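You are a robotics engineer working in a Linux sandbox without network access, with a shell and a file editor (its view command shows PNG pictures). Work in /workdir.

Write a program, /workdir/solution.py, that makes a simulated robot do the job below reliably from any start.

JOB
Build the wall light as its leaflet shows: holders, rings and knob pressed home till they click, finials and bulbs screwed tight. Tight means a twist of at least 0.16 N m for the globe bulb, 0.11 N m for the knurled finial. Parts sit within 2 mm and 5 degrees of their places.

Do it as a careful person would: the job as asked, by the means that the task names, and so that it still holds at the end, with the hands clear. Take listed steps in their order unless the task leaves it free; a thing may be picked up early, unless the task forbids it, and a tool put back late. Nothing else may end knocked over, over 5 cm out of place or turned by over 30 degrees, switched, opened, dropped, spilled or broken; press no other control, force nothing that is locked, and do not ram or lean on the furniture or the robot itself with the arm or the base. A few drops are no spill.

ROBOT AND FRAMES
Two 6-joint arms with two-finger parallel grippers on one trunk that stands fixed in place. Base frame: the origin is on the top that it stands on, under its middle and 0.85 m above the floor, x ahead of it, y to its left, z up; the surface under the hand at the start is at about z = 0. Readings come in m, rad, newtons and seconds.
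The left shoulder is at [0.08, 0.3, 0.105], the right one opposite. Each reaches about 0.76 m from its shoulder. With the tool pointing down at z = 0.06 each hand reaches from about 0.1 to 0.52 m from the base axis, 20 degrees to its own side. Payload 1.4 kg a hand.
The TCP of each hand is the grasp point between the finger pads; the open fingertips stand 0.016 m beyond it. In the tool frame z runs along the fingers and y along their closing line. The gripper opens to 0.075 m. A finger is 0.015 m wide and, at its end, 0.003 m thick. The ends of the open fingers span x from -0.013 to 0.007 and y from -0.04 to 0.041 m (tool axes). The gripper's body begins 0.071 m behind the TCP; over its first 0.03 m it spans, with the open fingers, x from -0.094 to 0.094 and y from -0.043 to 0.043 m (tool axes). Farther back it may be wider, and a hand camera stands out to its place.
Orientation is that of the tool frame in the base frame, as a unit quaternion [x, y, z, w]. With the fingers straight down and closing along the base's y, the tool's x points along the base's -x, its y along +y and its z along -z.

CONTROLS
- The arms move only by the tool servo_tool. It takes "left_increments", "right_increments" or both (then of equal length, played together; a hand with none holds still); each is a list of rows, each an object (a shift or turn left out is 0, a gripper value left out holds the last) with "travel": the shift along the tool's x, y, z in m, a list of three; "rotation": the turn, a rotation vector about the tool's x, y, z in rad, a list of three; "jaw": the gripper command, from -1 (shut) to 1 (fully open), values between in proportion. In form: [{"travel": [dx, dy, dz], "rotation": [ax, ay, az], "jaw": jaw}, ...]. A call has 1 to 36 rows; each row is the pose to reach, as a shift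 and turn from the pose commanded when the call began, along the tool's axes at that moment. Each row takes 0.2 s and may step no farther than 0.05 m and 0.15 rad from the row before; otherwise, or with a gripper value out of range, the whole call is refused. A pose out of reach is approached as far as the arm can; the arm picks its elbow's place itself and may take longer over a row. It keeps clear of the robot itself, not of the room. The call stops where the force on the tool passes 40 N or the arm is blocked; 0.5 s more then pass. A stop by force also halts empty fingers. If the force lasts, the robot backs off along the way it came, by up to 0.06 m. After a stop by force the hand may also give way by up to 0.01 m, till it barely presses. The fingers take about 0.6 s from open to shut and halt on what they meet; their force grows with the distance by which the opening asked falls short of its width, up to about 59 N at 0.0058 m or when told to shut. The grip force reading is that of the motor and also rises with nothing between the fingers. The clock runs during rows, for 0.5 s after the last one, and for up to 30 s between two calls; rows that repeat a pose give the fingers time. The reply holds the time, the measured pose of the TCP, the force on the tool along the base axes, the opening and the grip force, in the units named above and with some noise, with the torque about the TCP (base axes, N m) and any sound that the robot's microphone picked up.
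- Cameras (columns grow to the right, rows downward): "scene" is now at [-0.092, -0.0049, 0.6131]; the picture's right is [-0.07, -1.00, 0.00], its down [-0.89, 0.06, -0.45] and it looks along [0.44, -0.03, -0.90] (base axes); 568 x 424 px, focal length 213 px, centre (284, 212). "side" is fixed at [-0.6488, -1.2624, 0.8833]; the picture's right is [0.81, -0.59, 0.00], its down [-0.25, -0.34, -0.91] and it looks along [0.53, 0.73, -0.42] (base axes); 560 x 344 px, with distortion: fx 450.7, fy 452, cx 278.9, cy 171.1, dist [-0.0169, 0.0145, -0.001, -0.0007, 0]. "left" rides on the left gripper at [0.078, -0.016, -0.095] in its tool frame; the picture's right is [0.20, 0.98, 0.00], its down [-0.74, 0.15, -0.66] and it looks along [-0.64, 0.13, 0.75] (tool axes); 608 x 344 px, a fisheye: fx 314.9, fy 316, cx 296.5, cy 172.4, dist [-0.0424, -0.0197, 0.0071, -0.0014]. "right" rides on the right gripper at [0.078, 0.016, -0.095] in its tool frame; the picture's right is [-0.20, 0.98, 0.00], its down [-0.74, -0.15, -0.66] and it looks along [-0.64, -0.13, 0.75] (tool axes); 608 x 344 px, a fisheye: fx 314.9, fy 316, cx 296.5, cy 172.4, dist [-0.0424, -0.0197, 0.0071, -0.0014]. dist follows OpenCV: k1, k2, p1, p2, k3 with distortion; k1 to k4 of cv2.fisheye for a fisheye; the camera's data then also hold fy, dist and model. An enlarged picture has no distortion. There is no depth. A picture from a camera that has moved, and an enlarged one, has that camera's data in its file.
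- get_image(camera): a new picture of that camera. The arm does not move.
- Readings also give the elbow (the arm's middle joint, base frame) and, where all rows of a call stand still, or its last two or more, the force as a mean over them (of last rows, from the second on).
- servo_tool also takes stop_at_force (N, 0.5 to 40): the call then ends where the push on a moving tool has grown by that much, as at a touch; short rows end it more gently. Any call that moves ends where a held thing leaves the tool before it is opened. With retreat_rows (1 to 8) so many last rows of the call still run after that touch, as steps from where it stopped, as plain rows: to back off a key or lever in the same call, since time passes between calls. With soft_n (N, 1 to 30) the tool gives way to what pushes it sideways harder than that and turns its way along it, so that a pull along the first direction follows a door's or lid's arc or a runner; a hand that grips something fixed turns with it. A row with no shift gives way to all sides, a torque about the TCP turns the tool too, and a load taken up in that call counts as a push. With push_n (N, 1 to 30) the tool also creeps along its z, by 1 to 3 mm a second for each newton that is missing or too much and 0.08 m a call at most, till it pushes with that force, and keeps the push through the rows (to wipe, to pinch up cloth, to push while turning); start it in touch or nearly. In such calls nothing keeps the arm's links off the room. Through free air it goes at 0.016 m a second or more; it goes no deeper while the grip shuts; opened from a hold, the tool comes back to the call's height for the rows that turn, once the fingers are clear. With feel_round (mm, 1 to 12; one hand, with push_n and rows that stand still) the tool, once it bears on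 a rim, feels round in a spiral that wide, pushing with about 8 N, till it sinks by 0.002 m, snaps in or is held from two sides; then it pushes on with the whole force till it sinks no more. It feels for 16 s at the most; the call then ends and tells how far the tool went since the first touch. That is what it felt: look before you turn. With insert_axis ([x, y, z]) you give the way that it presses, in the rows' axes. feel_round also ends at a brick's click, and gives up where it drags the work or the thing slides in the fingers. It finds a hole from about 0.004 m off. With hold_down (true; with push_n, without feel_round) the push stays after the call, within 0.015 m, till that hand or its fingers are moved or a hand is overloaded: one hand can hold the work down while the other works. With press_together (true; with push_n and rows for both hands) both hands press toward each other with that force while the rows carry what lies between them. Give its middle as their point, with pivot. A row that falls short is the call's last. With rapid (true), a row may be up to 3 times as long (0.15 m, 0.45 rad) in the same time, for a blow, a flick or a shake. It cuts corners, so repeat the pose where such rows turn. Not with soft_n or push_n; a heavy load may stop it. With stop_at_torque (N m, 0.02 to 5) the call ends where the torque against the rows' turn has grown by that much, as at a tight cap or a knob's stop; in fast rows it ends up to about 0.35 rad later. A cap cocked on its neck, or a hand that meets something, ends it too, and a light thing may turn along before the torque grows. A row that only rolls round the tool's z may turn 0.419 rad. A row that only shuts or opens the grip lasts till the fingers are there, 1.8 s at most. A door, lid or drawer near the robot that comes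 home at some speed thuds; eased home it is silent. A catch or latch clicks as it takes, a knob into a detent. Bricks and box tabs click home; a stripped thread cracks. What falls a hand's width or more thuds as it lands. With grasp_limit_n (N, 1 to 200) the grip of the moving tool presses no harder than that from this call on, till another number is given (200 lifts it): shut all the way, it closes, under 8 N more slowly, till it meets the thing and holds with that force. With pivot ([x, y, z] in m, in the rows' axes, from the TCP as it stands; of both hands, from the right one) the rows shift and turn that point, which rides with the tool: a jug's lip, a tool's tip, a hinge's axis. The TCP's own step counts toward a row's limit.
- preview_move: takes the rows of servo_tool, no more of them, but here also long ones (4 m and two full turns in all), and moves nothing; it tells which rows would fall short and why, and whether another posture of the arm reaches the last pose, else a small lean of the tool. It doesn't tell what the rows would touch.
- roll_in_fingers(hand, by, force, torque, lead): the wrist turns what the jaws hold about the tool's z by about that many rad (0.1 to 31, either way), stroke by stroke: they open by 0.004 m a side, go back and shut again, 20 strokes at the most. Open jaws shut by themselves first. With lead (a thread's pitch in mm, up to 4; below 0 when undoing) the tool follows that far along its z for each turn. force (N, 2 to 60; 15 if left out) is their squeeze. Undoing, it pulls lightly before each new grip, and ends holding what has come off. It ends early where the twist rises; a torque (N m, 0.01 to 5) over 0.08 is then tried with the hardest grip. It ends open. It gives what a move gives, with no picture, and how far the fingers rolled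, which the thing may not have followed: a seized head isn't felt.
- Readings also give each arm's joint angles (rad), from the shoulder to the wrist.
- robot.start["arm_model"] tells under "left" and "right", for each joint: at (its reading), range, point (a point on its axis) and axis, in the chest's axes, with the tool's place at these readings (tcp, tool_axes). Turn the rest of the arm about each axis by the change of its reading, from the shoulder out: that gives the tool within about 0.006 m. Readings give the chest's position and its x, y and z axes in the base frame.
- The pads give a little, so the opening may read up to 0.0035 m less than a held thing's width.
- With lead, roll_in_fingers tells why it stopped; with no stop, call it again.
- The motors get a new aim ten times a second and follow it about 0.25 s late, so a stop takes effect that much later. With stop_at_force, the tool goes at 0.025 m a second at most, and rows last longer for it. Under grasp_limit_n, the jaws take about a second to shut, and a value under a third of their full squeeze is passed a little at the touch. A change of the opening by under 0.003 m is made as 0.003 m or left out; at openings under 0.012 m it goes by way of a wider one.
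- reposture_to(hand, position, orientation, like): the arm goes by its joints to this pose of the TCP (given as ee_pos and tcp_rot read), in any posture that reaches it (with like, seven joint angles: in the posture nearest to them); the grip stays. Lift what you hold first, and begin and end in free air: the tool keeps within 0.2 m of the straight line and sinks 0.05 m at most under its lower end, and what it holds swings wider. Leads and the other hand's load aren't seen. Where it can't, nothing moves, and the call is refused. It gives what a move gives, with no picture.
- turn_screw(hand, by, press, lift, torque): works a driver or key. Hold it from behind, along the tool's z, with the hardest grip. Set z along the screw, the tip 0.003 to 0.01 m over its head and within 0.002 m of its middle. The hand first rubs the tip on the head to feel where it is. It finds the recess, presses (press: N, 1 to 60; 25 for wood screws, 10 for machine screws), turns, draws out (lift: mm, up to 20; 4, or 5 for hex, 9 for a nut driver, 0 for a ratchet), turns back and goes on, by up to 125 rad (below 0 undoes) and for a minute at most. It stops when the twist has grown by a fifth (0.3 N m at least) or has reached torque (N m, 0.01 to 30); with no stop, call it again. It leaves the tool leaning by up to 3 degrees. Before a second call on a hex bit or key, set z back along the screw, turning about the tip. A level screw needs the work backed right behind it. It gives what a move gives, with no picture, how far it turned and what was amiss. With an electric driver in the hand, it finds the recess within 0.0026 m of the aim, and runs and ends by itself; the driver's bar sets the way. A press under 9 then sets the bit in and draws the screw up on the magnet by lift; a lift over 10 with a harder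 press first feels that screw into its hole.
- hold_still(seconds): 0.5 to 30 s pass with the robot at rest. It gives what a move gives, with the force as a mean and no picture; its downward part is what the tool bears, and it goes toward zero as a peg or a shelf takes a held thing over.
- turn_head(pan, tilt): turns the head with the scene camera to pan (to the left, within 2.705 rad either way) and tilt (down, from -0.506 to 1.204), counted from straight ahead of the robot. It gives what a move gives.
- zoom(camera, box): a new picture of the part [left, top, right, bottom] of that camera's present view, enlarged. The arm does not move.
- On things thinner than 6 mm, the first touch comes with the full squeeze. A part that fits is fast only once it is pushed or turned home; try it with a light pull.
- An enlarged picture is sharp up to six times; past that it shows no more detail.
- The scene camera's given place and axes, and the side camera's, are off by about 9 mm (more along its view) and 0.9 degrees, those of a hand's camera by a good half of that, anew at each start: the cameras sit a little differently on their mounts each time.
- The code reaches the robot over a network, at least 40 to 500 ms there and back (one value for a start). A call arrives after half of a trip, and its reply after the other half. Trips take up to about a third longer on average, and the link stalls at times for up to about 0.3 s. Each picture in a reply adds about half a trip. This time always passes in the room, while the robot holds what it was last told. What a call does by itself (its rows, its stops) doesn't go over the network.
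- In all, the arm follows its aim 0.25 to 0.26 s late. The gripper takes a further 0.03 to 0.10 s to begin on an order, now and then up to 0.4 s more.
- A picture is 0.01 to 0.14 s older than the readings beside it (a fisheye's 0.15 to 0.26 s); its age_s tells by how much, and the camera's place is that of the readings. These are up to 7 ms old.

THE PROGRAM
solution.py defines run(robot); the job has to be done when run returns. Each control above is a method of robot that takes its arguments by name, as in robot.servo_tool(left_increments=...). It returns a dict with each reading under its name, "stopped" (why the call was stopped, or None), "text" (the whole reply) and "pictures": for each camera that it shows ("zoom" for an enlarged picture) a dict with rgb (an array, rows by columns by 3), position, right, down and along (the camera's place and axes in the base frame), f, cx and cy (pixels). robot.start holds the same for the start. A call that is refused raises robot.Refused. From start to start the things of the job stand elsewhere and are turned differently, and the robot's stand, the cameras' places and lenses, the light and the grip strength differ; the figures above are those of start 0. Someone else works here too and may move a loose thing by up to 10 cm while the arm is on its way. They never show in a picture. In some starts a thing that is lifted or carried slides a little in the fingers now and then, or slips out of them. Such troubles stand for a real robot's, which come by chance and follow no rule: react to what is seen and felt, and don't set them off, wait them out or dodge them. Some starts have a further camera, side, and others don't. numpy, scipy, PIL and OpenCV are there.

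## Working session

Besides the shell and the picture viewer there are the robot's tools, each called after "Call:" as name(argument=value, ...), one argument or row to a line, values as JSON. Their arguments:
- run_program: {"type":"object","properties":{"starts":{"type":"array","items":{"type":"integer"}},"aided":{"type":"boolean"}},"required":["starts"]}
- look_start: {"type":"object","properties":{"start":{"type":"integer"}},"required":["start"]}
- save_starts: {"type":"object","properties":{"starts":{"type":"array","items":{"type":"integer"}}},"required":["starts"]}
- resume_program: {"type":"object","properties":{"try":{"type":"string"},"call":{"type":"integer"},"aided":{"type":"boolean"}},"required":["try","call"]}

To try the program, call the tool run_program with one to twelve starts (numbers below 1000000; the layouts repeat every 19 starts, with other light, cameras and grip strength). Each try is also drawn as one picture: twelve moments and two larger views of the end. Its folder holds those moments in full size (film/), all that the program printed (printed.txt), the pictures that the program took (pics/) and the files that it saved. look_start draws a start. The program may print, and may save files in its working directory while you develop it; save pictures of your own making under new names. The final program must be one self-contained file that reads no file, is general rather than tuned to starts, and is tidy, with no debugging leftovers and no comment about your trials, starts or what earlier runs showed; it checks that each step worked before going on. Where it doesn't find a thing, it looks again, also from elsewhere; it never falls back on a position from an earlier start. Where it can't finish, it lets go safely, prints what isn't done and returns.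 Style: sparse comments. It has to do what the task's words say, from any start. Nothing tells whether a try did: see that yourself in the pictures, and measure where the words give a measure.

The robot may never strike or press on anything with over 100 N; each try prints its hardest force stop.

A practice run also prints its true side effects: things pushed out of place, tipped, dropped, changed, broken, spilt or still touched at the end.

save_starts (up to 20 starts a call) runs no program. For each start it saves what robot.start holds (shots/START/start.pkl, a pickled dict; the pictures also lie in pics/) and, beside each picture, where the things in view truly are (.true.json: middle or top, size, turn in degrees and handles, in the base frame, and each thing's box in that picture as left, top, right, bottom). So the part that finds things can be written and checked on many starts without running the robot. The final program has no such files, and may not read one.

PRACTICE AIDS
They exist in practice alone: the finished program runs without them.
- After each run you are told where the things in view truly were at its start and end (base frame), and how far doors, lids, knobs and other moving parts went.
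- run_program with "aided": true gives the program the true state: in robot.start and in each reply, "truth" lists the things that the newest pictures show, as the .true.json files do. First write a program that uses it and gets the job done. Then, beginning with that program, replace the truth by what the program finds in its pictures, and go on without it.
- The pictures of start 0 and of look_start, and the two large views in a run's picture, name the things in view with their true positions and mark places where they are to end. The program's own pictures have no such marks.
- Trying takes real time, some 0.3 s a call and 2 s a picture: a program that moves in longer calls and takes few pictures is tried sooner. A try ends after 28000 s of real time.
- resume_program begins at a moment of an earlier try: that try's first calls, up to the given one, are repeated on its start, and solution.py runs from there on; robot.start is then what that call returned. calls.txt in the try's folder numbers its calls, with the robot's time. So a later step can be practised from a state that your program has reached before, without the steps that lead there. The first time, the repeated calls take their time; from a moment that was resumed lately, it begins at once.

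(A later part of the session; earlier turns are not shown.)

```bash
cd /workdir && cp -r src tmp/src_bak9 && cat src/h_handler.py
```

```text
# ---------------------------------------------------------------- handling

TIP, HOVER, SET_RISE, MOST_LEAN, DETOUR, SHAVES = 0.016, 0.035, 0.025, 54, 1.0, (0.001, -0.002, -0.005)
Stance = collections.namedtuple('Stance', 'cost tool gap')
Plan = collections.namedtuple('Plan', 'cost arm thing clasp pick target put')


def cheapest(options):
    return min(filter(None, options), key=lambda option: option.cost, default=None)


@functools.cache
def clasps(kind, most_lean):
    """The tool's poses in the frame of a part that it holds, with their costs. For a mere move, lean hardly counts and
    a long part may be taken by its ends; to fit a bulb, the camera should see its cap."""
    move = most_lean > MOST_LEAN
    worth = lambda lean: 0.1 * abs(lean * RAD) if move else abs(lean * RAD) + (kind is BULB) * (2 if lean < 0 else 0.4 * (lean < 10))
    options = [(worth(lean) + 0.15 * k + abs(skew), kind.grip, lean, skew, 0, depth)
               for lean in range(-174, 181, 6) if abs(lean) <= most_lean for k, depth in enumerate(kind.depths)
               for skew in ((0, -0.6, 0.6) if move and kind is BULB else (0,))]
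    if move and kind in (HOLDER, FINIAL):
        options += [(0.8 + 0.2 * k + 40 * abs(aside), kind.height / 2, 90, skew * RAD, aside, depth)
                    for skew in (-90, 90) for aside in (0, -0.005, 0.005) for k, depth in enumerate(kind.depths[1:])]
    return [(cost, tool_pose(EZ * grip, 0, lean * RAD) @ spin(skew) @ shift(x=0.002 + aside, z=depth - TIP))
            for cost, grip, lean, skew, aside, depth in sorted(options)]


def ways_round(kind, T):
    """The part's pose turned about its axis in each way that it may be taken, with a cost."""
    if kind is PLATE:
        return [(T, 0), (T @ spin(math.pi), 0)]
    if T[2, 2] > 0.9 or T[2, 2] < -0.9:
        return [(T @ spin(k * math.pi / 12), 0) for k in range(24)]
    y = unit(cross(EZ, T[:3, 2]))
    T = pose(np.c_[cross(y, T[:3, 2]), y, T[:3, 2]], T[:3, 3])
    return [(T @ spin(half + a), abs(a)) for half in (0, math.pi) for a in (0, -0.25, 0.25, -0.5, 0.5)]


def nearest_like(kind, T, target):
    """The target, turned about its axis to be as like T as it can."""
    x = inv(target)[:3, :3] @ between(T[:3, 2], target[:3, 2]) @ T[:3, 0]
    turn = math.atan2(x[1], x[0])
    return target @ spin(round(turn / math.pi) * math.pi if kind is PLATE else turn)


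def deepest(arm, q, kind, T):
    """The posture that is commanded to bring a part to T: beyond q where it is pressed home there."""
    return q + arm.pressing(q, -28 * EZ) if kind in (HOLDER, RING, KNOB) and T[2, 3] > SLAB_TOP else q


class Handler(Surveyor):
    """Picks parts up and sets them down."""

    def __init__(self, robot):
        super().__init__(robot)
        self.least, self.stances = SHAVES[0], {}
        self.start_afresh()

    def start_afresh(self):
        self.lost, self.search = None, None
        for arm in self.arms:
            arm.refused = []

    def stance(self, arm, space, kind, T, G, rise):
        """The handiest pose of the tool for a part at T, held at G, that is free for a straight rise."""
        key = arm, T.tobytes(), G.tobytes(), rise, self.least
        if key not in self.stances:
            self.stances[key] = self.best_stance(arm, space, kind, T, G, rise, self.least)
        return self.stances[key]

    @staticmethod
    def best_stance(arm, space, kind, T, G, rise, least):
        options, best, width = [], Stance(math.inf, None, None), kind.span(inv(G))
        tight = lambda gap: (max(0, 0.009 - gap) / 0.008) ** 2 if gap > least else math.inf
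        for turned, cost in ways_round(kind, T):
            tool = turned @ G
            q = arm.solve(tool, 0.05) if tool[2, 2] < -0.35 else None
            top = None if q is None else arm.solve(shift(z=rise) @ tool, 0.04)
            if top is not None and all(abs(top - refused).max() > 0.15 for refused in arm.refused):
                cramped = max(0, 0.15 - min(arm.chain.margin(q), arm.chain.margin(top)))
                options.append((cost + 1.5 * (1 + tool[2, 2]) + 3 * cramped + 0.1 * abs(q[5]), tool, q, top))
        for cost, tool, q, top in sorted(options, key=lambda o: o[0]):
            if cost >= best.cost - 0.02:
                break
            sight = np.linspace(apply(tool, arm.eye[:3, 3]), tool[:3, 3], 12)[:-2] + 0.5 * rise * EZ
            cost += 0.5 * (space.gap(np.c_[sight, np.full(10, 0.006)]) < 0)
            room = guard_gap(arm, arm.chain.frames(deepest(arm, q, kind, T)), width)
            for extra, play in ((0, 0.016), (0.1, 0.01), (0.25, 0.006), (0.5, 0.0045)):
                opening, gap = min(0.075, width + play), room
                for s in (0, 0.15, 0.35, 0.65, 1):
                    if cost + extra + tight(gap) < best.cost - 0.02:
                        gap = min(gap, space.hand_gap(arm, q + s * (top - q), opening, T=shift(z=s * rise) @ tool))
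                if cost + extra + tight(gap) < best.cost - 0.02:
                    best = Stance(cost + extra + tight(gap), tool, opening)
                if gap < least - 0.04:
                    break
        return best if best.gap else None

    def plan(self, arm, thing, targets, rise, most_lean, start=None):
        """The handiest way for this arm to take a thing, from where it is or from start, straight to a (cost, pose) target."""
        kind, space, best = thing.kind, self.bench.space(arm, [thing], others=False), None
        doubt = 0.3 * thing.strikes + 2 * max(0, 0.7 - thing.score)
        for cost, G in clasps(kind, most_lean):
            for more, target in targets:
                more += doubt + cost
                pick = (best is None or more < best.cost) and self.stance(arm, space, kind, thing.T if start is None else start, G, HOVER)
                put = pick and (best is None or more + pick.cost < best.cost) and self.stance(arm, space, kind, target, G, rise)
                best = cheapest([best, put and Plan(more + pick.cost + put.cost, arm, thing, G, pick, target, put)])
        return best

    def rests(self, thing, arms, lying):
        """Poses on clear ground, handy for these arms, in which a thing may stand, or lie with its top toward the last arm."""
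        bench, kind, spots = self.bench, thing.kind, []
        space = Space(bench.furniture() + [s for t in bench.things if t is not thing for s in t.solids()])
        for xy in (vec(x, y) for x in np.arange(0.1, bench.back, 0.02) for y in np.arange(*bench.ends, 0.02)):
            reach = [norm(xy - arm.foot[:2, 3]) for arm in arms]
            floors = {bench.floor(xy + d) for d in itertools.product((-0.035, 0.035), repeat=2)}
            if min(reach) > 0.19 and max(reach) < 0.48 and norm(xy) > 0.17 and len(floors) == 1:
                gap = space.gap(np.array([[*xy, bench.floor(xy) + 0.025, 0.02]]))
                cost = 3 * max(abs(r - 0.3) for r in reach) + 15 * (Space.FAR - gap) + 0.3 * norm(xy - thing.centre[:2])
                if gap > kind.radius - 0.008:
                    spots.append((cost + 0.2 * (lying and not bench.floor(xy)), xy))
        used = []
        for _, xy in sorted(spots, key=lambda s: s[0]):
            if len(used) < 4 and all(norm(xy - other) > 0.05 for other in used):
                used.append(xy)
                bearing = math.atan2(*(arms[-1].foot[:2, 3] - xy)[::-1])
                bearings = bearing + (vec(0, -1.2, 1.2, -1.9, 1.9) if kind is BULB else vec(0, -1, 1))
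                postures = [(t * RAD, a) for t in kind.lies[:1] or [88] * int(thing.T[2, 2] < -0.5) for a in bearings] if lying else [(0, 0)]
                for T in (kind.resting(xy, bench.floor(xy), *posture) for posture in postures):
                    rim = apply(T, kind.rim)
                    level = kind is not PLATE or all(bench.floor(p + (p - xy) / 4) == bench.floor(xy) for p in rim[:, :2])
                    if level and (lying or kind is not BULB) and space.gap(np.c_[rim, np.zeros(len(rim))]) > 0.006:
                        yield T

    def detour(self, thing, ideal, direct, lying):
        """The handiest way to set a thing down where direct(thing, pose) has a plan for it, or where it can be stood up."""
        def onward(rest):
            if thing.kind is BULB or not lying:
                return direct(thing, rest)
            xy = thing.kind.centre(rest)[:2]
            return self.plan(ideal.arm, thing, [(DETOUR + ideal.cost, thing.kind.resting(xy, self.bench.floor(xy)))], SET_RISE, 90, rest)

        plans = []
        for arm in self.arms:
            space = self.bench.space(arm, [thing], others=False)
            if any(self.stance(arm, space, thing.kind, thing.T, G, HOVER) for _, G in clasps(thing.kind, 180)):
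                ways = [(onward(rest), rest) for rest in self.rests(thing, (arm, ideal.arm), lying)]
                targets = [(DETOUR + way.cost + 0.02 * k, rest) for k, (way, rest) in enumerate(ways) if way]
                plans.append(self.plan(arm, thing, targets, SET_RISE, 180))
        return cheapest(plans)

    def handiest(self, thing, target, rise):
        """The plan that suits target best, wherever the thing is now; a closer shave where there is no other."""
        self.stances = {}
        for self.least in SHAVES:
            plan = cheapest(self.plan(arm, thing, [(0, target)], rise, MOST_LEAN, target) for arm in self.arms)
            if plan:
                return plan
        raise Trouble(f'no hand reaches the place of the {thing.kind.name}')

    def choose(self, things, target, rise, spare_lean):
        """The next move with one of these things: straight to target where that is handy, else to a rest on the way."""
        ideal = self.handiest(things[0], target, rise)
        for k, self.least in enumerate(SHAVES[SHAVES.index(self.least):]):
            lean = min(MOST_LEAN, abs(math.asin(ideal.clasp[0, 2])) / RAD + spare_lean + 12 * k + 1)
            direct = lambda thing, start=None: cheapest(self.plan(arm, thing, [(0, target)], rise, lean, start) for arm in self.arms)
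            plan = cheapest(map(direct, things))
            for lying, bearable in ((False, 1.5), (True, 3.5)):
                if plan is None or plan.cost > ideal.cost + bearable:
                    plan = cheapest([plan, *(self.detour(thing, ideal, direct, lying) for thing in things)])
            if plan:
                return plan
        return None

    def inspect(self, arm, thing):
        """Looks at a thing from close by."""
        kind = thing.kind
        distance, radius = (0.3, 0.16) if kind is PLATE else (0.17, kind.height / 2 + 0.03)
        axis = thing.T[:3, 2] if kind in (HOLDER, KNOB) and not thing.upright else None
        if self.stand_over(arm, thing.centre, distance, axis):
            return self.refind(arm, thing, self.view_from_hand(arm, thing.centre, radius), thorough=True)
        thing.sure = True
        return True

    def refind(self, arm, thing, view, thorough=False):
        """Corrects a thing's pose from a close view; True where it is about as it was thought to be."""
        kind, before, bench = thing.kind, copy.copy(thing), self.bench
        among = [(bench.assembly(), bench.board)] if thing.askew else None
        view = view.without(*among[0]) if among else view
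        fits = [rest_fit(view, kind, thing.T, 0.005 if among else 0.003, 5000 if among else 1500, among)]
        doubtful = thorough or not fits[0] or fits[0].score < (0.8 if kind is KNOB else 0.6)
        if doubtful and kind is not PLATE and (among or bench.open_ground(thing.centre[:2], 0.1)):
            others = [(t.kind, t.T) for t in bench.things if t is not thing and (t.kind.tint == kind.tint if t.fitted else t.likely)]
            near = lambda xy: np.linalg.norm(xy - before.centre[:2], axis=-1) < 0.025
            fits += spot(view, kind, bench.floor, near, others, 2, among)
        fit = max(filter(None, fits), key=lambda f: f.score + 0.03 * (f is fits[0]), default=None)
        log('refind', kind.name, [f and round(f.score, 2) for f in fits], fit and (kind.centre(fit.T) - before.centre) * 1e3, fit and fit.T[:3, 2], fit and fit.sure)
        if fit and thing.score > 0.8 and norm(kind.centre(fit.T) - thing.centre) < 0.004:
            fit.score = max(fit.score, 0.85 * fit.quality)
        if not fit or fit.score < (0.62 if bench.outskirts(thing.centre[:2]) else 0.5):
            self.lose(thing)
            return False
        thing.seen(fit)
        return norm(thing.centre - before.centre) < 0.008 and angle_of(thing.T[:3, 2], before.T[:3, 2]) < 0.25

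    def lose(self, thing, fell=False):
        """Forgets a thing; the next search begins where it was, unless it was only a doubtful find."""
        self.bench.things.remove(thing)
        fell = fell or self.bench.on_board(thing.centre[:2])
        if fell or thing.score > 0.8:
            thing.askew = thing.askew or fell
            self.lost, self.search = thing, None

    def recheck(self, arm, thing):
        kind = thing.kind
        size = 0.11 if kind is PLATE else max(kind.radius, kind.height / 2) + 0.02
        return self.refind(arm, thing, self.view_from_hand(arm, thing.centre, size))

    def take(self, plan, recheck):
        """Shuts the fingers on the planned thing; False where it has to be planned anew."""
        arm, thing, kind = plan.arm, plan.thing, plan.thing.kind
        self.make_room(arm)
        if (thing.askew or not thing.upright) and (thing.sharpness < 3500 or not thing.sure) and not self.inspect(arm, thing):
            return False
        taken, planned = plan.pick.tool @ inv(plan.clasp), arm.solve(shift(z=HOVER) @ plan.pick.tool)
        above = arm.solve(shift(z=HOVER) @ nearest_like(kind, taken, thing.T) @ plan.clasp, 0.01)
        wide = min(0.075, plan.pick.gap + 0.02 * (guard_gap(arm, arm.chain.frames(planned), 0.075) > 0.015))
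        if above is None or not self.travel(arm, above, gap=wide, rest=2, then=[arm.solve(plan.pick.tool)]):
            arm.refused.append(planned)
            return False
        if not recheck(arm, thing):
            if thing not in self.bench.things:
                arm.refused.append(planned)
            return False
        tool = nearest_like(kind, taken, thing.T) @ plan.clasp
        reach = min(HOVER, kind.height - kind.grip + kind.depths[0] + 0.004 if thing.upright else kind.radius + 0.012)
        miss = lambda: norm(arm.tool[:3, 3] - tool[:3, 3])
        stopped = arm.glide(shift(z=reach) @ tool, gap=plan.pick.gap)
        arm.settle(shift(z=reach) @ tool, 0.001)
        stopped = stopped or arm.glide(shift(z=0.004) @ tool, pace=0.008) or arm.glide(tool, rest=0)
        log('at part', stopped, (arm.tool[:3, 3] - tool[:3, 3]) * 1e3, arm.force)
        if not stopped and arm.tool[2, 3] - tool[2, 3] < 0.005:
            arm.settle(tool, 0.001, tries=2)
            for _ in range(4):
                if miss() > 0.003:
                    arm.glide(tool)
        if not stopped and miss() < 0.0035:
            hold = inv(arm.tool) @ nearest_like(kind, taken, thing.T)
            arm.grip(kind.squeeze)
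            log('gripped', arm.opening, arm.reply[arm.name + '_grip_force'], (arm.tool[:3, 3] - tool[:3, 3]) * 1e3)
            if -0.005 < arm.opening - kind.span(hold) < 0.002:
                arm.held, arm.hold = thing, centred(kind, hold)
                return True
            arm.open(plan.pick.gap)
        else:
            arm.refused.append(planned)
        arm.glide(shift(z=HOVER) @ tool)
        thing.sharpness, thing.strikes = 1, thing.strikes + 1
        return False

    def pick(self, plan):
        if self.take(plan, self.recheck):
            plan.arm.glide(shift(z=0.012) @ plan.arm.tool, shift(z=HOVER) @ plan.arm.tool)
        return self.holding(plan.arm)

    def holding(self, arm):
        """Is the part still in the fingers? One that has slipped out is forgotten."""
        if arm.held and arm.empty:
            log('LOST', arm.held.kind.name, arm.opening, arm.tool[:3, 3] * 1e3)
            arm.held.T = arm.tool @ arm.hold
            self.lose(arm.held, fell=True)
            arm.held = None
        return arm.held is not None

    def sight_held(self, arm):
        """Measures how the part sits in the fingers."""
        kind = arm.held.kind
        size = 0.1 if kind is PLATE else max(kind.radius, kind.height / 2) + 0.012
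        view = arm.look(apply(arm.tool, apply(arm.hold, EZ * kind.height / 2) + 0.02 * EX * (kind is PLATE)), size)
        view.cov = np.zeros((6, 6))
        about = adjoint(inv(arm.hold) @ pose(p=apply(arm.hold, EZ * kind.grip)))
        T, shape, fits = view.T @ inv(arm.eye) @ arm.hold, kind.shape if kind is SHADE else kind.outside, []
        tilt = 0.001 if axis_hidden(view, kind, T) else 0.03 if kind.height > 0.03 else 0.008
        for doubt, tilt in ((1, tilt), (4, 0.1 if tilt > 0.001 else tilt)):
            skew = tilt if kind is BULB else 0.008
            spread = about * vec(0.0012 * doubt, 0.0005, 0.001 * doubt, skew, tilt, skew)
            fits += filter(None, [find(view, shape, T, spread, tries=1500 * doubt)])
        log('held', kind.name, *('%.2f %s' % (f.quality, np.linalg.solve(about, untwist(inv(arm.hold) @ arm.eye @ f.C)) * 1e3) for f in fits))
        fit = max(fits, key=lambda f: f.quality - (0.1 if f.quality > 0.7 else 0.2) * fits.index(f), default=None)
        if fit and fit.quality > 0.42:
            arm.hold = arm.eye @ fit.C
            return True
        return False

    def carry(self, arm, target, rise):
        """Brings the held part over target and measures it there, or higher up where it is hidden; gives the stance, or None."""
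        raised = False
        for _ in range(5):
            hold = arm.hold
            stance = self.best_stance(arm, self.bench.space(arm, [arm.held]), arm.held.kind, target, inv(hold), rise, self.least - 0.004)
            if stance is None:
                break
            above, inward = arm.solve(shift(z=rise) @ stance.tool), 0.004 * unit(arm.foot[:2, 3] - target[:2, 3])
            below = [arm.solve(shift(*aside) @ stance.tool, -0.1) for aside in (0 * inward, inward)]
            arrived = self.travel(arm, above, rest=2, then=[deepest(arm, q, arm.held.kind, target) for q in below if q is not None])
            if not self.holding(arm):
                break
            if not arrived:
                arm.refused.append(above)
            elif not self.sight_held(arm) and not raised:
                raised, aloft = True, arm.solve(shift(z=0.06) @ arm.tool)
                if aloft is not None and self.travel(arm, aloft, rest=2):
                    self.sight_held(arm)
            elif norm(arm.hold[:3, 3] - hold[:3, 3]) < 0.003:
                return stance
        return None

    def tool_for(self, arm, target):
        """The tool's pose, the nearest to its present one, that puts the held part at target."""
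        return nearest_like(arm.held.kind, arm.tool @ arm.hold, target) @ inv(arm.hold)

    def release(self, arm, rise):
        """Opens the fingers as far as they have room, and lifts them off."""
        thing, tool, space = arm.held, arm.tool, self.bench.space(arm, [arm.held])
        gap = max((thing.kind.span(arm.hold) + play for play in (0.012, 0.008, 0.0045)),
                  key=lambda gap: min(0.003, space.hand_gap(arm, arm.q, gap)) + 0.05 * gap)
        thing.T, arm.held = tool @ arm.hold, None
        arm.open(gap)
        log('release', gap, arm.opening)
        if arm.glide(shift(z=0.01) @ tool, shift(z=rise) @ tool):
            arm.glide(tool @ shift(z=-rise))

    def set_down(self, arm, targets):
        """Sets the held part down in the first of these poses that the arm can reach, else on whatever is below it."""
        thing = arm.held
        for target in targets:
            if self.carry(arm, target, SET_RISE):
                tool = self.tool_for(arm, target)
                arm.glide(shift(z=0.005) @ tool)
                arm.settle(shift(z=0.005) @ tool, 0.002, tries=2)
                stopped = arm.glide(shift(z=-0.002) @ tool, pace=0.004, free=False)
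                log('set down', (arm.tool[:3, 3] - tool[:3, 3]) * 1e3, arm.force)
                if stopped or arm.tool[2, 3] - tool[2, 3] > 0.007:
                    arm.glide(shift(z=SET_RISE) @ tool)
                elif self.holding(arm):
                    self.release(arm, SET_RISE)
                    thing.T = shift(*(thing.centre - thing.kind.centre(target))[:2]) @ target
                    thing.askew, thing.sharpness = False, 1000
            if not self.holding(arm):
                return
        any(arm.glide(shift(z=-0.025) @ arm.tool, free=False, stop_at_force=7) for _ in range(12))
        self.release(arm, SET_RISE)
        self.lose(thing, fell=True)

    def resorts(self, arm):
        """All poses in which the held part might be set down; tipped ones serve where it has turned in the fingers."""
        thing = arm.held
        if thing.kind is PLATE:
            yield thing.T
        standing = list(self.rests(thing, [arm], False))
        yield from standing
        yield from self.rests(thing, [arm], True)
        yield thing.T
        for T, yaw in itertools.product(standing, range(6)):
            yield thing.kind.resting(T[:2, 3], T[2, 3], 0.4, yaw)

    def locate(self, kind, near):
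        """The parts of a kind to choose from, fallen ones before all others; looks for one that is missing."""
        bench, lost = self.bench, self.lost
        if kind in bench.missing():
            self.search = self.search or self.searches(kind, lost.centre if lost else near, lost if lost and lost.askew else None)
            any(kind not in bench.missing() for _ in self.search)
        things = sorted((t for t in bench.loose(kind) if t.likely), key=lambda t: t.strikes - t.score)
        if not things:
            raise Trouble(f'no {kind.name} is to be found')
        return [t for t in things if t.askew] or things

    def advance(self, things, target, rise, spare_lean):
        """Makes one move with one of these things; gives the arm that then holds it ready for target, or None."""
        plan = self.choose(things, target, rise, spare_lean)
        if plan is None:
            log('no plan', things[0].kind.name, [t.centre * 1e3 for t in things])
            self.make_room(min(self.arms, key=lambda arm: norm(arm.foot[:3, 3] - things[0].centre)))
            things[0].strikes += 2
            self.inspect(self.busy, things[0])
            return None
        log('plan', plan.thing.kind.name, plan.arm.name, 'direct' * (plan.target is target), 'cost %.2f' % plan.cost, plan.thing.centre * 1e3, 'lean %.0f' % (math.atan2(plan.clasp[0, 2], -plan.clasp[2, 2]) / RAD), '%.2f %.3f %.2f %.3f' % (plan.pick.cost, plan.pick.gap, plan.put.cost, plan.put.gap), plan.thing.kind.centre(plan.target) * 1e3, self.least)
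        if self.pick(plan) and plan.target is not target:
            self.set_down(plan.arm, itertools.chain([plan.target], self.resorts(plan.arm)))
        return plan.arm if plan.arm.held else None


def centred(kind, hold):
    """How a part at hold, in the tool's frame, sits once the fingers have shut on it."""
    R, endwise = hold[:3, :3], kind.span(hold) != kind.width
    grip, across = (kind.height / 2, R[:, 2]) if endwise else (kind.grip, R[:, 1])
    if endwise or kind is PLATE:
        R = between(across, EY * np.sign(across[1])) @ R
    elif kind is not BULB:
        R = between(R[:, 2], unit(R[:, 2] * (1, 0, 1))) @ R
    return pose(R, apply(hold, EZ * grip) * (1, 0, 1)) @ shift(z=-grip)
```

```bash
cd /workdir && cat src/c_parts.py
```

```text
# ------------------------------------------------------------------- parts

MM = 0.001
SEATS, STUDS, SHAFT = [(x, 0.013) for x in (-0.08, 0.0, 0.08)], [(x, 0.013) for x in (-0.04, 0.04)], (0.0, -0.033)
TRAY_FLOOR, SLAB_TOP, SEAT_FLOOR, SEAT_TOP, SHAFT_TOP = 0.005, 0.02, 0.0225, 0.032, 0.0345
BOX_TOP, PLATE_TOP, STUD_TOP, HOLDER_TOP = 0.041, 0.044, 0.053, 0.0732


def mm(*v):
    return np.array(v, float) * MM


def board_shape(covered=False):
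    s = Shape().block(mm(-135, -50, 4), mm(135, 50, 18)).block(mm(-133, -48, 2), mm(133, 48, 20))
    for e in (-75, -45, -15, 15, 45, 75):
        out, up = 0.002 * math.cos(e * RAD), 0.002 * math.sin(e * RAD)
        s.oblong(0.133 + out, 0.048 + out, (0.018 if e > 0 else 0.004) + up, -GREEN, trim=0.006,
                 between=((e - 15) * RAD, (e + 15) * RAD))
    s.circle(0.0138, 0.0218, GREEN, SHAFT).oblong(0.116, 0.024, 0.0204, BLUE, 0.013)
    if covered:
        return s.block(mm(-116, -11, 0), mm(116, 37, 41))
    s.oblong(0.116, 0.024, BOX_TOP, BLUE, 0.013).oblong(0.113, 0.021, BOX_TOP, -BLUE, 0.013)
    for y in (-9.5, 35.5):
        s.block(mm(-116, y - 1.5, 0), mm(116, y + 1.5, 41))
    for x in (-114.5, 114.5):
        s.block(mm(x - 1.5, -11, 0), mm(x + 1.5, 37, 41))
    for at in SEATS:
        s.circle(0.016, SEAT_TOP, -GREY, at).circle(0.0132, SEAT_TOP, GREY, at).tube(0.0132, 0.016, 0, SEAT_TOP, at)
        s.circle(0.0078, SEAT_FLOOR, WARM, at, 32).circle(0.0051, SEAT_FLOOR, -WARM, at, 24)
    return s


def finger_shape(gap):
    s = Shape()
    for k in (-1, 1):
        p = lambda x, y, z: (x * MM, k * (y * MM + gap / 2), z * MM)
        s.line(p(6, 2.94, 12.8), p(5.9, 7.63, -13.2), -k * EY, -GREY, 0.0011)
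        s.line(p(5.9, 7.63, -13.2), p(5.9, 19.2, -40.8), -k * EY, -GREY, 0.0011)
        s.line(p(6, -0.28, 12.8), p(4.7, 2.16, -40.8), k * EY, -GREY, 0.0013, k * EY)
        s.line(p(5, -0.28, 13.8), p(-7.3, -0.41, 10.9), k * EY, -GREY, 0.0011, -k * EY)
        s.line(p(-7.3, -0.41, 10.9), p(-49.5, 2.42, -30.8), k * EY, -GREY, 0.002, -k * EY)
        s.line(p(6, 0.2, 13.8), p(6, 2.4, 13.8), -EZ, -GREY, 0.0003)
    return s


def finger_hulls(gap):
    """The corners of convex pieces that cover the fingers."""
    levels = [(15, -9, -1.2, 3.8), (-13, -33, -0.2, 8.6), (-60, -80, 1.5, 29)]
    return [np.array([(x * MM, k * (y * MM + gap / 2), z * MM) for z, back, inner, outer in levels[i:i + 2]
                      for x in (back, 6.5) for y in (inner, outer)]) for i in (0, 1) for k in (-1, 1)]


class Kind:
    """A round part: z runs up its axis from its foot and drums (r, low, high) bound it. It is taken at the height
    grip, where it is width wide, with the fingertips one of the depths beyond that."""

    def __init__(self, name, count, tint, shape, drums, grip, width, depths, bore=0.0, lies=(), squeeze=30):
        self.name, self.count, self.tint, self.squeeze, self.lies = name, count, tint, squeeze, lies
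        self.shape = self.outside = shape
        self.drums, self.depths, (self.grip, self.width, self.bore) = mm(*drums), mm(*depths), mm(grip, width, bore)
        self.radius, self.height = self.drums[:, 0].max(), self.drums[:, 2].max()
        self.middle = self.grip if name in ('bulb', 'finial') else self.height / 2
        around = np.array([heading(a) for a in np.arange(16) * math.pi / 8])
        self.rim = np.concatenate([r * around + EZ * z for r, low, high in self.drums for z in (low, high)])
        self.flesh = ((self.radius + self.bore) / 2 * around + EZ * self.height * 0.7 if bore else
                      np.concatenate([0.4 * r * around[::4] + EZ * (low + s * (high - low))
                                      for r, low, high in self.drums for s in (0.3, 0.7) if r > 0.5 * self.radius]))

    def resting(self, xy, floor, tilt=0.0, yaw=0.0):
        """Its pose on a floor, with its middle over xy."""
        T = along_axis(heading(yaw) * math.sin(tilt) + EZ * math.cos(tilt), (*xy, 0)) @ shift(z=-self.middle)
        return shift(z=floor - apply(T, self.rim)[:, 2].min()) @ T

    def centre(self, T):
        return apply(T, EZ * self.middle)

    def span(self, hold):
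        """How wide it is between the fingers, where it is at hold in the tool's frame."""
        return self.height if abs(hold[1, 2]) > 0.9 else self.width

    def spread(self, T, side, up, turn, tilt):
        """Twists for a shift, a turn about the vertical and a tilt, all about its middle."""
        return adjoint(inv(T) @ pose(p=self.centre(T))) * vec(side, side, up, tilt, tilt, turn)


def holder_shape(cue):
    s = Shape().outline(mm((0, 0), (11.2, 0), (12.5, 1.3), (12.5, 49.4), (11.7, 51), (0, 51)), cue)
    return s.circle(0.00875, 0.05, -BLUE, n=42, face=1).tube(0, 0.0125, 0.0013, 0.049)


def bulb_shape(cue):
    a = np.linspace(-1.03, math.pi / 2, 12)
    s = Shape().outline(mm((8.7, 18.9), (12.3, 29.4)), cue).outline(np.c_[0.024 * np.cos(a), 0.05 + 0.024 * np.sin(a)], cue)
    s.circle(0.0087, 0.0189, ANY, n=30, side=1).outline(mm((0, 0), (4.4, 0), (8.25, 2.15), (8.25, 18)), ANY, step=0.002)
    return s.ball(0.0238, 0.05).tube(0, 0.0082, 0.0025, 0.03)


def plate_shape():
    s = Shape().oblong(0.12, 0.028, 0.016, ANY).block(mm(-120, -28, 0), mm(120, 28, 16))
    for x in (-0.08, 0, 0.08):
        s.circle(0.0131, 0.016, ANY, (x, 0), 60)
    return s.circle(0.0032, 0.016, ANY, (-0.04, 0), 16).circle(0.0032, 0.016, ANY, (0.04, 0), 16)


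HOLDER = Kind('holder', 3, 'white', holder_shape(BLUE), [(12.5, 0, 51)], 38, 25, (10, 7, 4), lies=(90,))
FINIAL = Kind('finial', 2, 'shiny', Shape().outline(mm((0, 0), (6.9, 0), (6.9, 10), (4.9, 10), (4.9, 19.2), (8.85, 19.6),
                                                       (8.85, 30), (6.7, 32), (0, 32)), WARM, step=0.0008)
              .circle(0.00885, 0.03, ANY, n=40, side=1).tube(0, 0.0069, 0, 0.01).tube(0, 0.0049, 0, 0.032)
              .tube(0, 0.0088, 0.02, 0.03), [(7, 0, 10), (5, 10, 19), (9, 19, 32)], 25, 17.7, (6, 4, 2.5), lies=(84,))
ROSETTE = Kind('rosette', 3, 'shiny', Shape().outline(mm((0, 0), (21.95, 0), (21.95, 8.7), (19.1, 11.9), (0, 11.9)), WARM)
               .circle(0.02195, 0.0087, ANY, n=80, side=1).circle(0.0131, 0.0119, ANY, n=60, face=1)
               .tube(0.0131, 0.02195, 0, 0.0087), [(22, 0, 12)], 5.5, 44, (3.5, 2, 0.5), bore=13.1)
SHADE = Kind('shade', 3, 'amber', Shape().outline(mm((0, 0), (25, 0), (29, 13.2), (0, 13.2)), ORANGE)
             .circle(0.0132, 0, -ORANGE, n=60, side=-1).circle(0.0132, 0.002, -ORANGE, n=60, side=1),
             [(26.2, 0, 5), (27.7, 5, 10), (29, 10, 14)], 12, 58, (8, 6, 4), bore=13.2, squeeze=14)
RING = Kind('ring', 3, 'black', Shape().outline(mm((0, 0), (16.85, 0), (16.85, 15.8), (0, 15.8)), -GREY)
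            .circle(0.0128, 0.0158, ANY, n=60, face=1).circle(0.01685, 0.0158, ANY, n=70, side=1)
            .tube(0.0128, 0.01685, 0, 0.0158), [(17, 0, 16)], 11, 33.7, (4.5, 3, 1.5), bore=12.8)
BULB = Kind('bulb', 3, 'white', bulb_shape(BLUE), [(8, 0, 17), (11, 17, 28), (18, 29, 66), (22.5, 41.5, 58.5), (24, 49, 51),
                                                   (9, 60, 73)], 50, 48, (13, 9, 6), lies=(71, 90), squeeze=18)
KNOB = Kind('knob', 1, 'black', Shape().outline(mm((0, 0), (10.88, 0), (10.88, 17.4), (9.4, 18.9), (0, 18.9)), -GREY, step=0.0008)
            .circle(0.01088, 0.0174, ANY, n=50, side=1).circle(0.0094, 0.0189, ANY, n=50, side=1)
            .circle(0.0045, 0, ANY, n=30, face=-1).tube(0, 0.0108, 0, 0.0174), [(11, 0, 19)], 11, 21.8, (6, 4, 2),
            lies=(90,), squeeze=50)
PLATE = Kind('plate', 1, None, plate_shape(), [(28, 0, 16)], 10, 56, (6, 4), squeeze=35)
CUP = Shape().circle(0.0118, 0.0153, GREY, n=60, side=1).circle(0.0089, 0.0153, -GREY, n=50).tube(0.0089, 0.0118, 0, 0.0153)
SHADE.outside = Shape().outline(mm((25, 0), (29, 13.2), (0, 13.2)), ORANGE).tube(0.0132, 0.025, 0, 0.002).tube(0.025, 0.026, 0, 0.012)
BULB.outside, HOLDER.outside = bulb_shape(ANY), holder_shape(ANY).circle(0.0117, 0.051, ANY, face=1)
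HOLDER.flesh = np.array([0.011 * heading(a) + EZ * z for a in range(6) for z in (0.012, 0.025, 0.038)])
SHADE.flesh = np.array([r * heading(a) + EZ * z for a in range(19) for r, z in mm((21, 10), (28.2, 13))])
PLATE.rim = mm(*[(x, y, z) for x in range(-120, 121, 15) for y in (-28, 28) for z in (0, 16)])
ROUND_KINDS = SHADE, BULB, RING, ROSETTE, HOLDER, FINIAL, KNOB
BOARD = board_shape()
SHEET = Shape().block(mm(-120, -28, 12.7), mm(120, 28, 16.3), [(mm(x, 0), 0.0122) for x in (-80, 0, 80)])
MOUTHS = functools.reduce(lambda s, at: s.circle(0.00875, HOLDER_TOP - MM, -BLUE, at, 60).circle(0.0117, HOLDER_TOP, ANY, at, 60),
                          SEATS, Shape())
# tilts in degrees, and into how many directions each is tried
TUMBLES = (0, 1), (22, 6), (45, 10), (68, 14), (90, 16), (112, 14), (135, 10), (158, 6), (180, 1)
# half sizes and posts (x, y, radius, height) of the tray with the pegs and the tray with the cups
TRAYS = [(mm(125, 135), mm((29, -40, 2, 9), (29, 40, 2, 9))), (mm(125, 125), mm(*[(79, y, 12, 16) for y in (-84, 0, 84)]))]


def share(view, tint, points):
    uv = view.project(points)
    ij = uv[view.usable(uv)].round().astype(int)
    return view.tint(tint)[ij[:, 1], ij[:, 0]].mean() if len(ij) else 0.0


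def silhouette(view, kind, T):
    return cv2.convexHull(view.project(apply(T, kind.rim)).clip(-4000, 4000).astype(np.int32))


def colour_score(view, kind, T):
    """Is the part's colour there, and does it end where the part does?"""
    if not kind.tint:
        return 1.0
    centre = kind.centre(T)
    sight = unit(centre - view.T[:3, 3])
    flat = apply(T, kind.rim) - centre
    flat -= np.outer(flat @ sight, sight)
    ways = apply(along_axis(sight, 0), [heading(a) for a in np.arange(24) * math.pi / 12])
    halo = centre + ways * ((ways @ flat.T).max(1) + 0.004)[:, None]
    inside, outside = share(view, kind.tint, apply(T, kind.flesh)), share(view, kind.tint, halo)
    return min(1, (0.5 if kind is SHADE else 0.2) + 1.3 * inside) * min(1, 1.25 - outside)


def slide(view, shape, T, reach):
    """The best edge score of a shape near T, and the picture shift that gives it."""
    trace = Trace(view, shape, inv(view.T) @ T, clip=False)
    pick = np.linspace(0, len(trace.uv) - 1, 70).astype(int)
    ways = np.round(np.arctan2(trace.normal[pick, 1], trace.normal[pick, 0]) / (math.pi / 8)).astype(int) % 16
    n = int(reach / 2) + 1
    total = np.zeros((2 * n + 1, 2 * n + 1), np.int32)
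    for (u, v), way, cue in zip(((trace.uv[pick] + 1) / 2).astype(int) - n, ways, trace.cues[pick]):
        patch = view.response(cue, 2)[way, max(v, 0):max(0, v + 2 * n + 1), max(u, 0):max(0, u + 2 * n + 1)]
        total[max(-v, 0):max(-v, 0) + patch.shape[0], max(-u, 0):max(-u, 0) + patch.shape[1]] += patch
    v, u = np.unravel_index(cv2.blur(total, (2, 2)).argmax(), total.shape)
    return total[v, u] / (255 * len(pick)), 2 * vec(u - n - 0.5, v - n - 0.5)


def right_way_up(view, kind, T):
    """A holder has a dark hole in its top, a knob in its foot: 1 if T agrees, -1 if not, 0 if no end is in sight."""
    radii = mm(3, 6, 9.5) if kind is HOLDER else mm(1.5, 6, 7)
    for end, z in ((1, kind.height - 0.001), (-1, 0.001)):
        face = view.project(apply(T, [[EZ * z + r * heading(a) for a in range(19)] for r in radii]))
        sight = view.T[:3, 3] - apply(T, EZ * z)
        facing = end * T[:3, 2] @ unit(sight)
        if facing > 0.24 and facing * view.f / norm(sight) > 450 and view.usable(face).mean() > 0.7:
            tones = sample(view.tone(), face).mean(2)
            if kind is KNOB:
                return -end if np.median(tones[1:]) - np.median(tones[0]) > 0.22 else end
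            return end if np.subtract(*np.percentile(tones[view.usable(face)], (85, 15))) > 0.3 else -end
    return 0


def axis_hidden(view, kind, T):
    """Does a bulb's globe hide its neck, so that the view does not tell where it points?"""
    return kind is BULB and (Trace(view, kind.shape, inv(view.T) @ T).points[:, 2] < 0.03).sum() < 16


def rest_fit(view, kind, T, side=0.002, tries=300, among=None):
    """The fit of a part that rests near T, with a score that also counts its colour.
    With among, the shapes and poses of what it has fallen on, it may be askew and at another height."""
    lying = abs(T[2, 2]) < 0.9
    tilt = 0.15 if among else (0.15 if kind is BULB else 0.06) if lying else 0.05 if kind is BULB else 0.004
    turn = 0.15 if lying or among else 0.03 if kind is PLATE else 1e-4
    if axis_hidden(view, kind, T):
        tilt = turn = 0.002
    cover = [(shape, inv(view.T) @ S) for shape, S in among or [(CUP, T)] * (kind is BULB and not lying)]
    fit = find(view, kind.shape, T, kind.spread(T, side, side if among else 0.0015, turn, tilt), cover, tries, best=2)
    end = right_way_up(view, kind, fit.T) if fit and kind in (HOLDER, KNOB) else 1
    if end < 0 or (fit and kind is RING and fit.T[2, 2] < 0):
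        T = fit.T @ shift(z=kind.height) @ pose(rot(EX * math.pi))
        fit = find(view, kind.shape, T, kind.spread(T, 0.001, 0.0015, turn / 5, tilt / 2), cover, 0)
    if fit:
        vague = (lying or bool(among)) and axis_hidden(view, kind, fit.T)
        fit.kind, fit.sure, fit.askew = kind, end != 0 and not vague, bool(among)
        fit.score = fit.quality * colour_score(view, kind, fit.T) * (0.8 if vague else 0.88 if kind is KNOB and lying else 1)
        for shape, S in among or ():
            body = apply(inv(S) @ fit.T, 0.8 * kind.rim + 0.2 * kind.middle * EZ)
            fit.score *= max(0, 1 - 2 * (shape.hides(body, body + 1e-4) | (body[:, 2] < -0.003)).mean())
    return fit


def spot(view, kind, floor, allowed, taken, most=8, among=None):
    """Fits of the parts of a kind in a view; floor(xy) is the height they rest on, allowed(xy) where they may be."""
    px = view.f / norm(view.on_level(view.size / 2, 0.01) - view.T[:3, 3])
    k = max(1, int(px / 1250))
    small = view.layers.setdefault(k, view.reduced(k))
    grid = np.stack(np.meshgrid(*(np.arange(0, n, 4) for n in small.size)), -1)
    region = allowed(small.on_level(grid, min(kind.radius, kind.middle))[..., :2]) & (small.rays(grid) @ small.T[2, :3] < 0)
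    region = cv2.resize(region.astype(np.uint8), small.blocked.shape[::-1], interpolation=cv2.INTER_NEAREST)
    mask = (small.tint(kind.tint) * region * (small.blocked == 0)).astype(np.float32)
    for other, T in taken:
        cv2.fillConvexPoly(mask, silhouette(small, other, T), 0)
        cv2.polylines(mask, [silhouette(small, other, T)], True, 0, 5)
    size = px / k * max(kind.radius, 0.4 * kind.height if kind is not BULB else 0)
    turns = 8 if kind is KNOB else 16
    postures = [(t * RAD, n * 2 * math.pi / turns, 0) for t in kind.lies for n in range(turns)]
    if among:
        postures = [(t * RAD, n * 2 * math.pi / turns, up) for t, turns in TUMBLES for n in range(turns) for up in (0, 0.02)]

    def placed(uv, tilt, yaw, up):
        height, level = kind.centre(kind.resting((0, 0), 0, tilt, yaw))[2], 0.003
        for _ in range(2):
            level = floor(small.on_level(uv, height + level)[:2]) + up
        return kind.resting(small.on_level(uv, height + level)[:2], level, tilt, yaw)

    found = []
    for _ in range(most):
        density = cv2.blur(cv2.blur(mask, (int(1.6 * size) | 1,) * 2), (int(size) | 1,) * 2)
        _, peak, _, uv = cv2.minMaxLoc(density)
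        if peak < 0.12:
            break
        trials = [(*slide(small, kind.shape, placed(uv, *p), 0.7 * size + 4), p) for p in [(0, 0, 0)] + postures]
        trials = [t for t in trials[:1] + sorted(trials[1:], key=lambda t: -t[0])[:8 if among else 3] if t[0] > 0.3]
        fits = [rest_fit(small, kind, placed(uv + move, *p), *(0.006, 1000, among) * bool(among)) for _, move, p in trials]
        fits = [f for f in fits if f and f.score > 0.35 and allowed(kind.centre(f.T)[:2])]
        fits = [rest_fit(view, kind, f.T, 0.003 if among else 0.001, 0, among) if k > 1 else f for f in fits]
        fit = max(filter(None, fits), key=lambda f: f.score, default=None)
        cv2.circle(mask, uv, int(0.9 * size), 0, -1)
        if fit and fit.score > 0.35:
            cv2.fillConvexPoly(mask, silhouette(small, kind, fit.T), 0)
            cv2.polylines(mask, [silhouette(small, kind, fit.T)], True, 0, 5)
            found.append(fit)
    return found


def plan_match(view, channels, z, patches, yaws, best=3, near=None):
    """Poses at which a pattern of (channel, worth, x, y, half x, half y) patches best matches the bench seen from above."""
    cell = 0.004
    xs, ys = np.arange(-0.05, 0.62, cell), np.arange(-0.8, 0.95, cell)
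    cells = np.stack(np.meshgrid(xs, ys, [z], indexing='ij'), -1)[:, :, 0]
    uv = view.project(cells)
    maps = [np.where(view.usable(uv), sample(c.astype(np.float32), uv), np.float32(0.4)) for c in channels]
    offsets = np.stack(np.meshgrid(*[np.arange(-42, 43) * cell] * 2, indexing='ij'), -1)
    inside = (cells[..., 0] > 0.12) & (cells[..., 0] < 0.46) & (near(cells[..., :2]) if near else True)
    found = []
    for yaw in yaws:
        local, kernels = offsets @ rot(EZ * yaw)[:2, :2], np.zeros((len(maps), 85, 85), np.float32)
        for channel, worth, x, y, half_x, half_y in patches:
            patch = (abs(local - (x, y)) <= (half_x, half_y)).all(-1)
            kernels[channel] += worth * patch / patch.sum()
        _, value, _, (j, i) = cv2.minMaxLoc(sum(cv2.filter2D(m, -1, k) for m, k in zip(maps, kernels)), np.uint8(inside))
        found.append((value, shift(xs[i], ys[j]) @ spin(yaw)))
    return [T for _, T in sorted(found, key=lambda f: -f[0])[:best]]


def board_guesses(view):
    bare = view.tint('wood') | view.tint('green')
    channels = bare, view.tint('white'), ~(bare | view.tint('white') | view.tint('black'))
    patches = [(0, -1, 0, 0, 0.133, 0.048), (1, 1, 0, 0.013, 0.115, 0.022), (2, 1, 0, -0.033, 0.13, 0.014),
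               (2, 0.25, 0.126, 0, 0.007, 0.046), (2, 0.25, -0.126, 0, 0.007, 0.046),
               (0, 0.3, 0, -0.068, 0.13, 0.01), (0, 0.3, 0, 0.068, 0.13, 0.01)]
    return plan_match(view, channels, 0.026, patches, np.arange(0, 360, 6) * RAD, 6)


def tray_guess(view, half, near):
    a, b = half
    patches = [(0, 1, 0, 0, a, b), (1, -1, 0, 0, a, b)] + [
        (c, w, *p) for c, w in ((0, -0.2), (1, 0.1)) for s in (-1, 1)
        for p in ((s * (a + 0.012), 0, 0.01, b), (0, s * (b + 0.012), a, 0.01))]
    return plan_match(view, (view.tint('green'), view.tint('wood')), 0.006, patches, np.arange(-24, 25, 3) * RAD, 1, near)[0]


def tray_shape(half):
    return Shape().oblong(*half, 0.007, vec(-1.6, 1.3, 0), trim=0.005)


def plate_guesses(view, near):
    channels = ~(view.tint('wood') | view.tint('green')) | view.tint('white'), view.tint('black') | view.tint('green')
    patches = [(0, 1, 0, 0, 0.118, 0.026), (0, -0.3, 0, 0.046, 0.12, 0.008), (0, -0.3, 0, -0.046, 0.12, 0.008),
               (1, -1, 0, 0, 0.118, 0.026)] + [(1, 0.4, x, 0, 0.009, 0.009) for x in (-0.08, 0, 0.08)]
    return plan_match(view, channels, 0.02, patches, np.arange(0, 180, 5) * RAD, 3, near)
```

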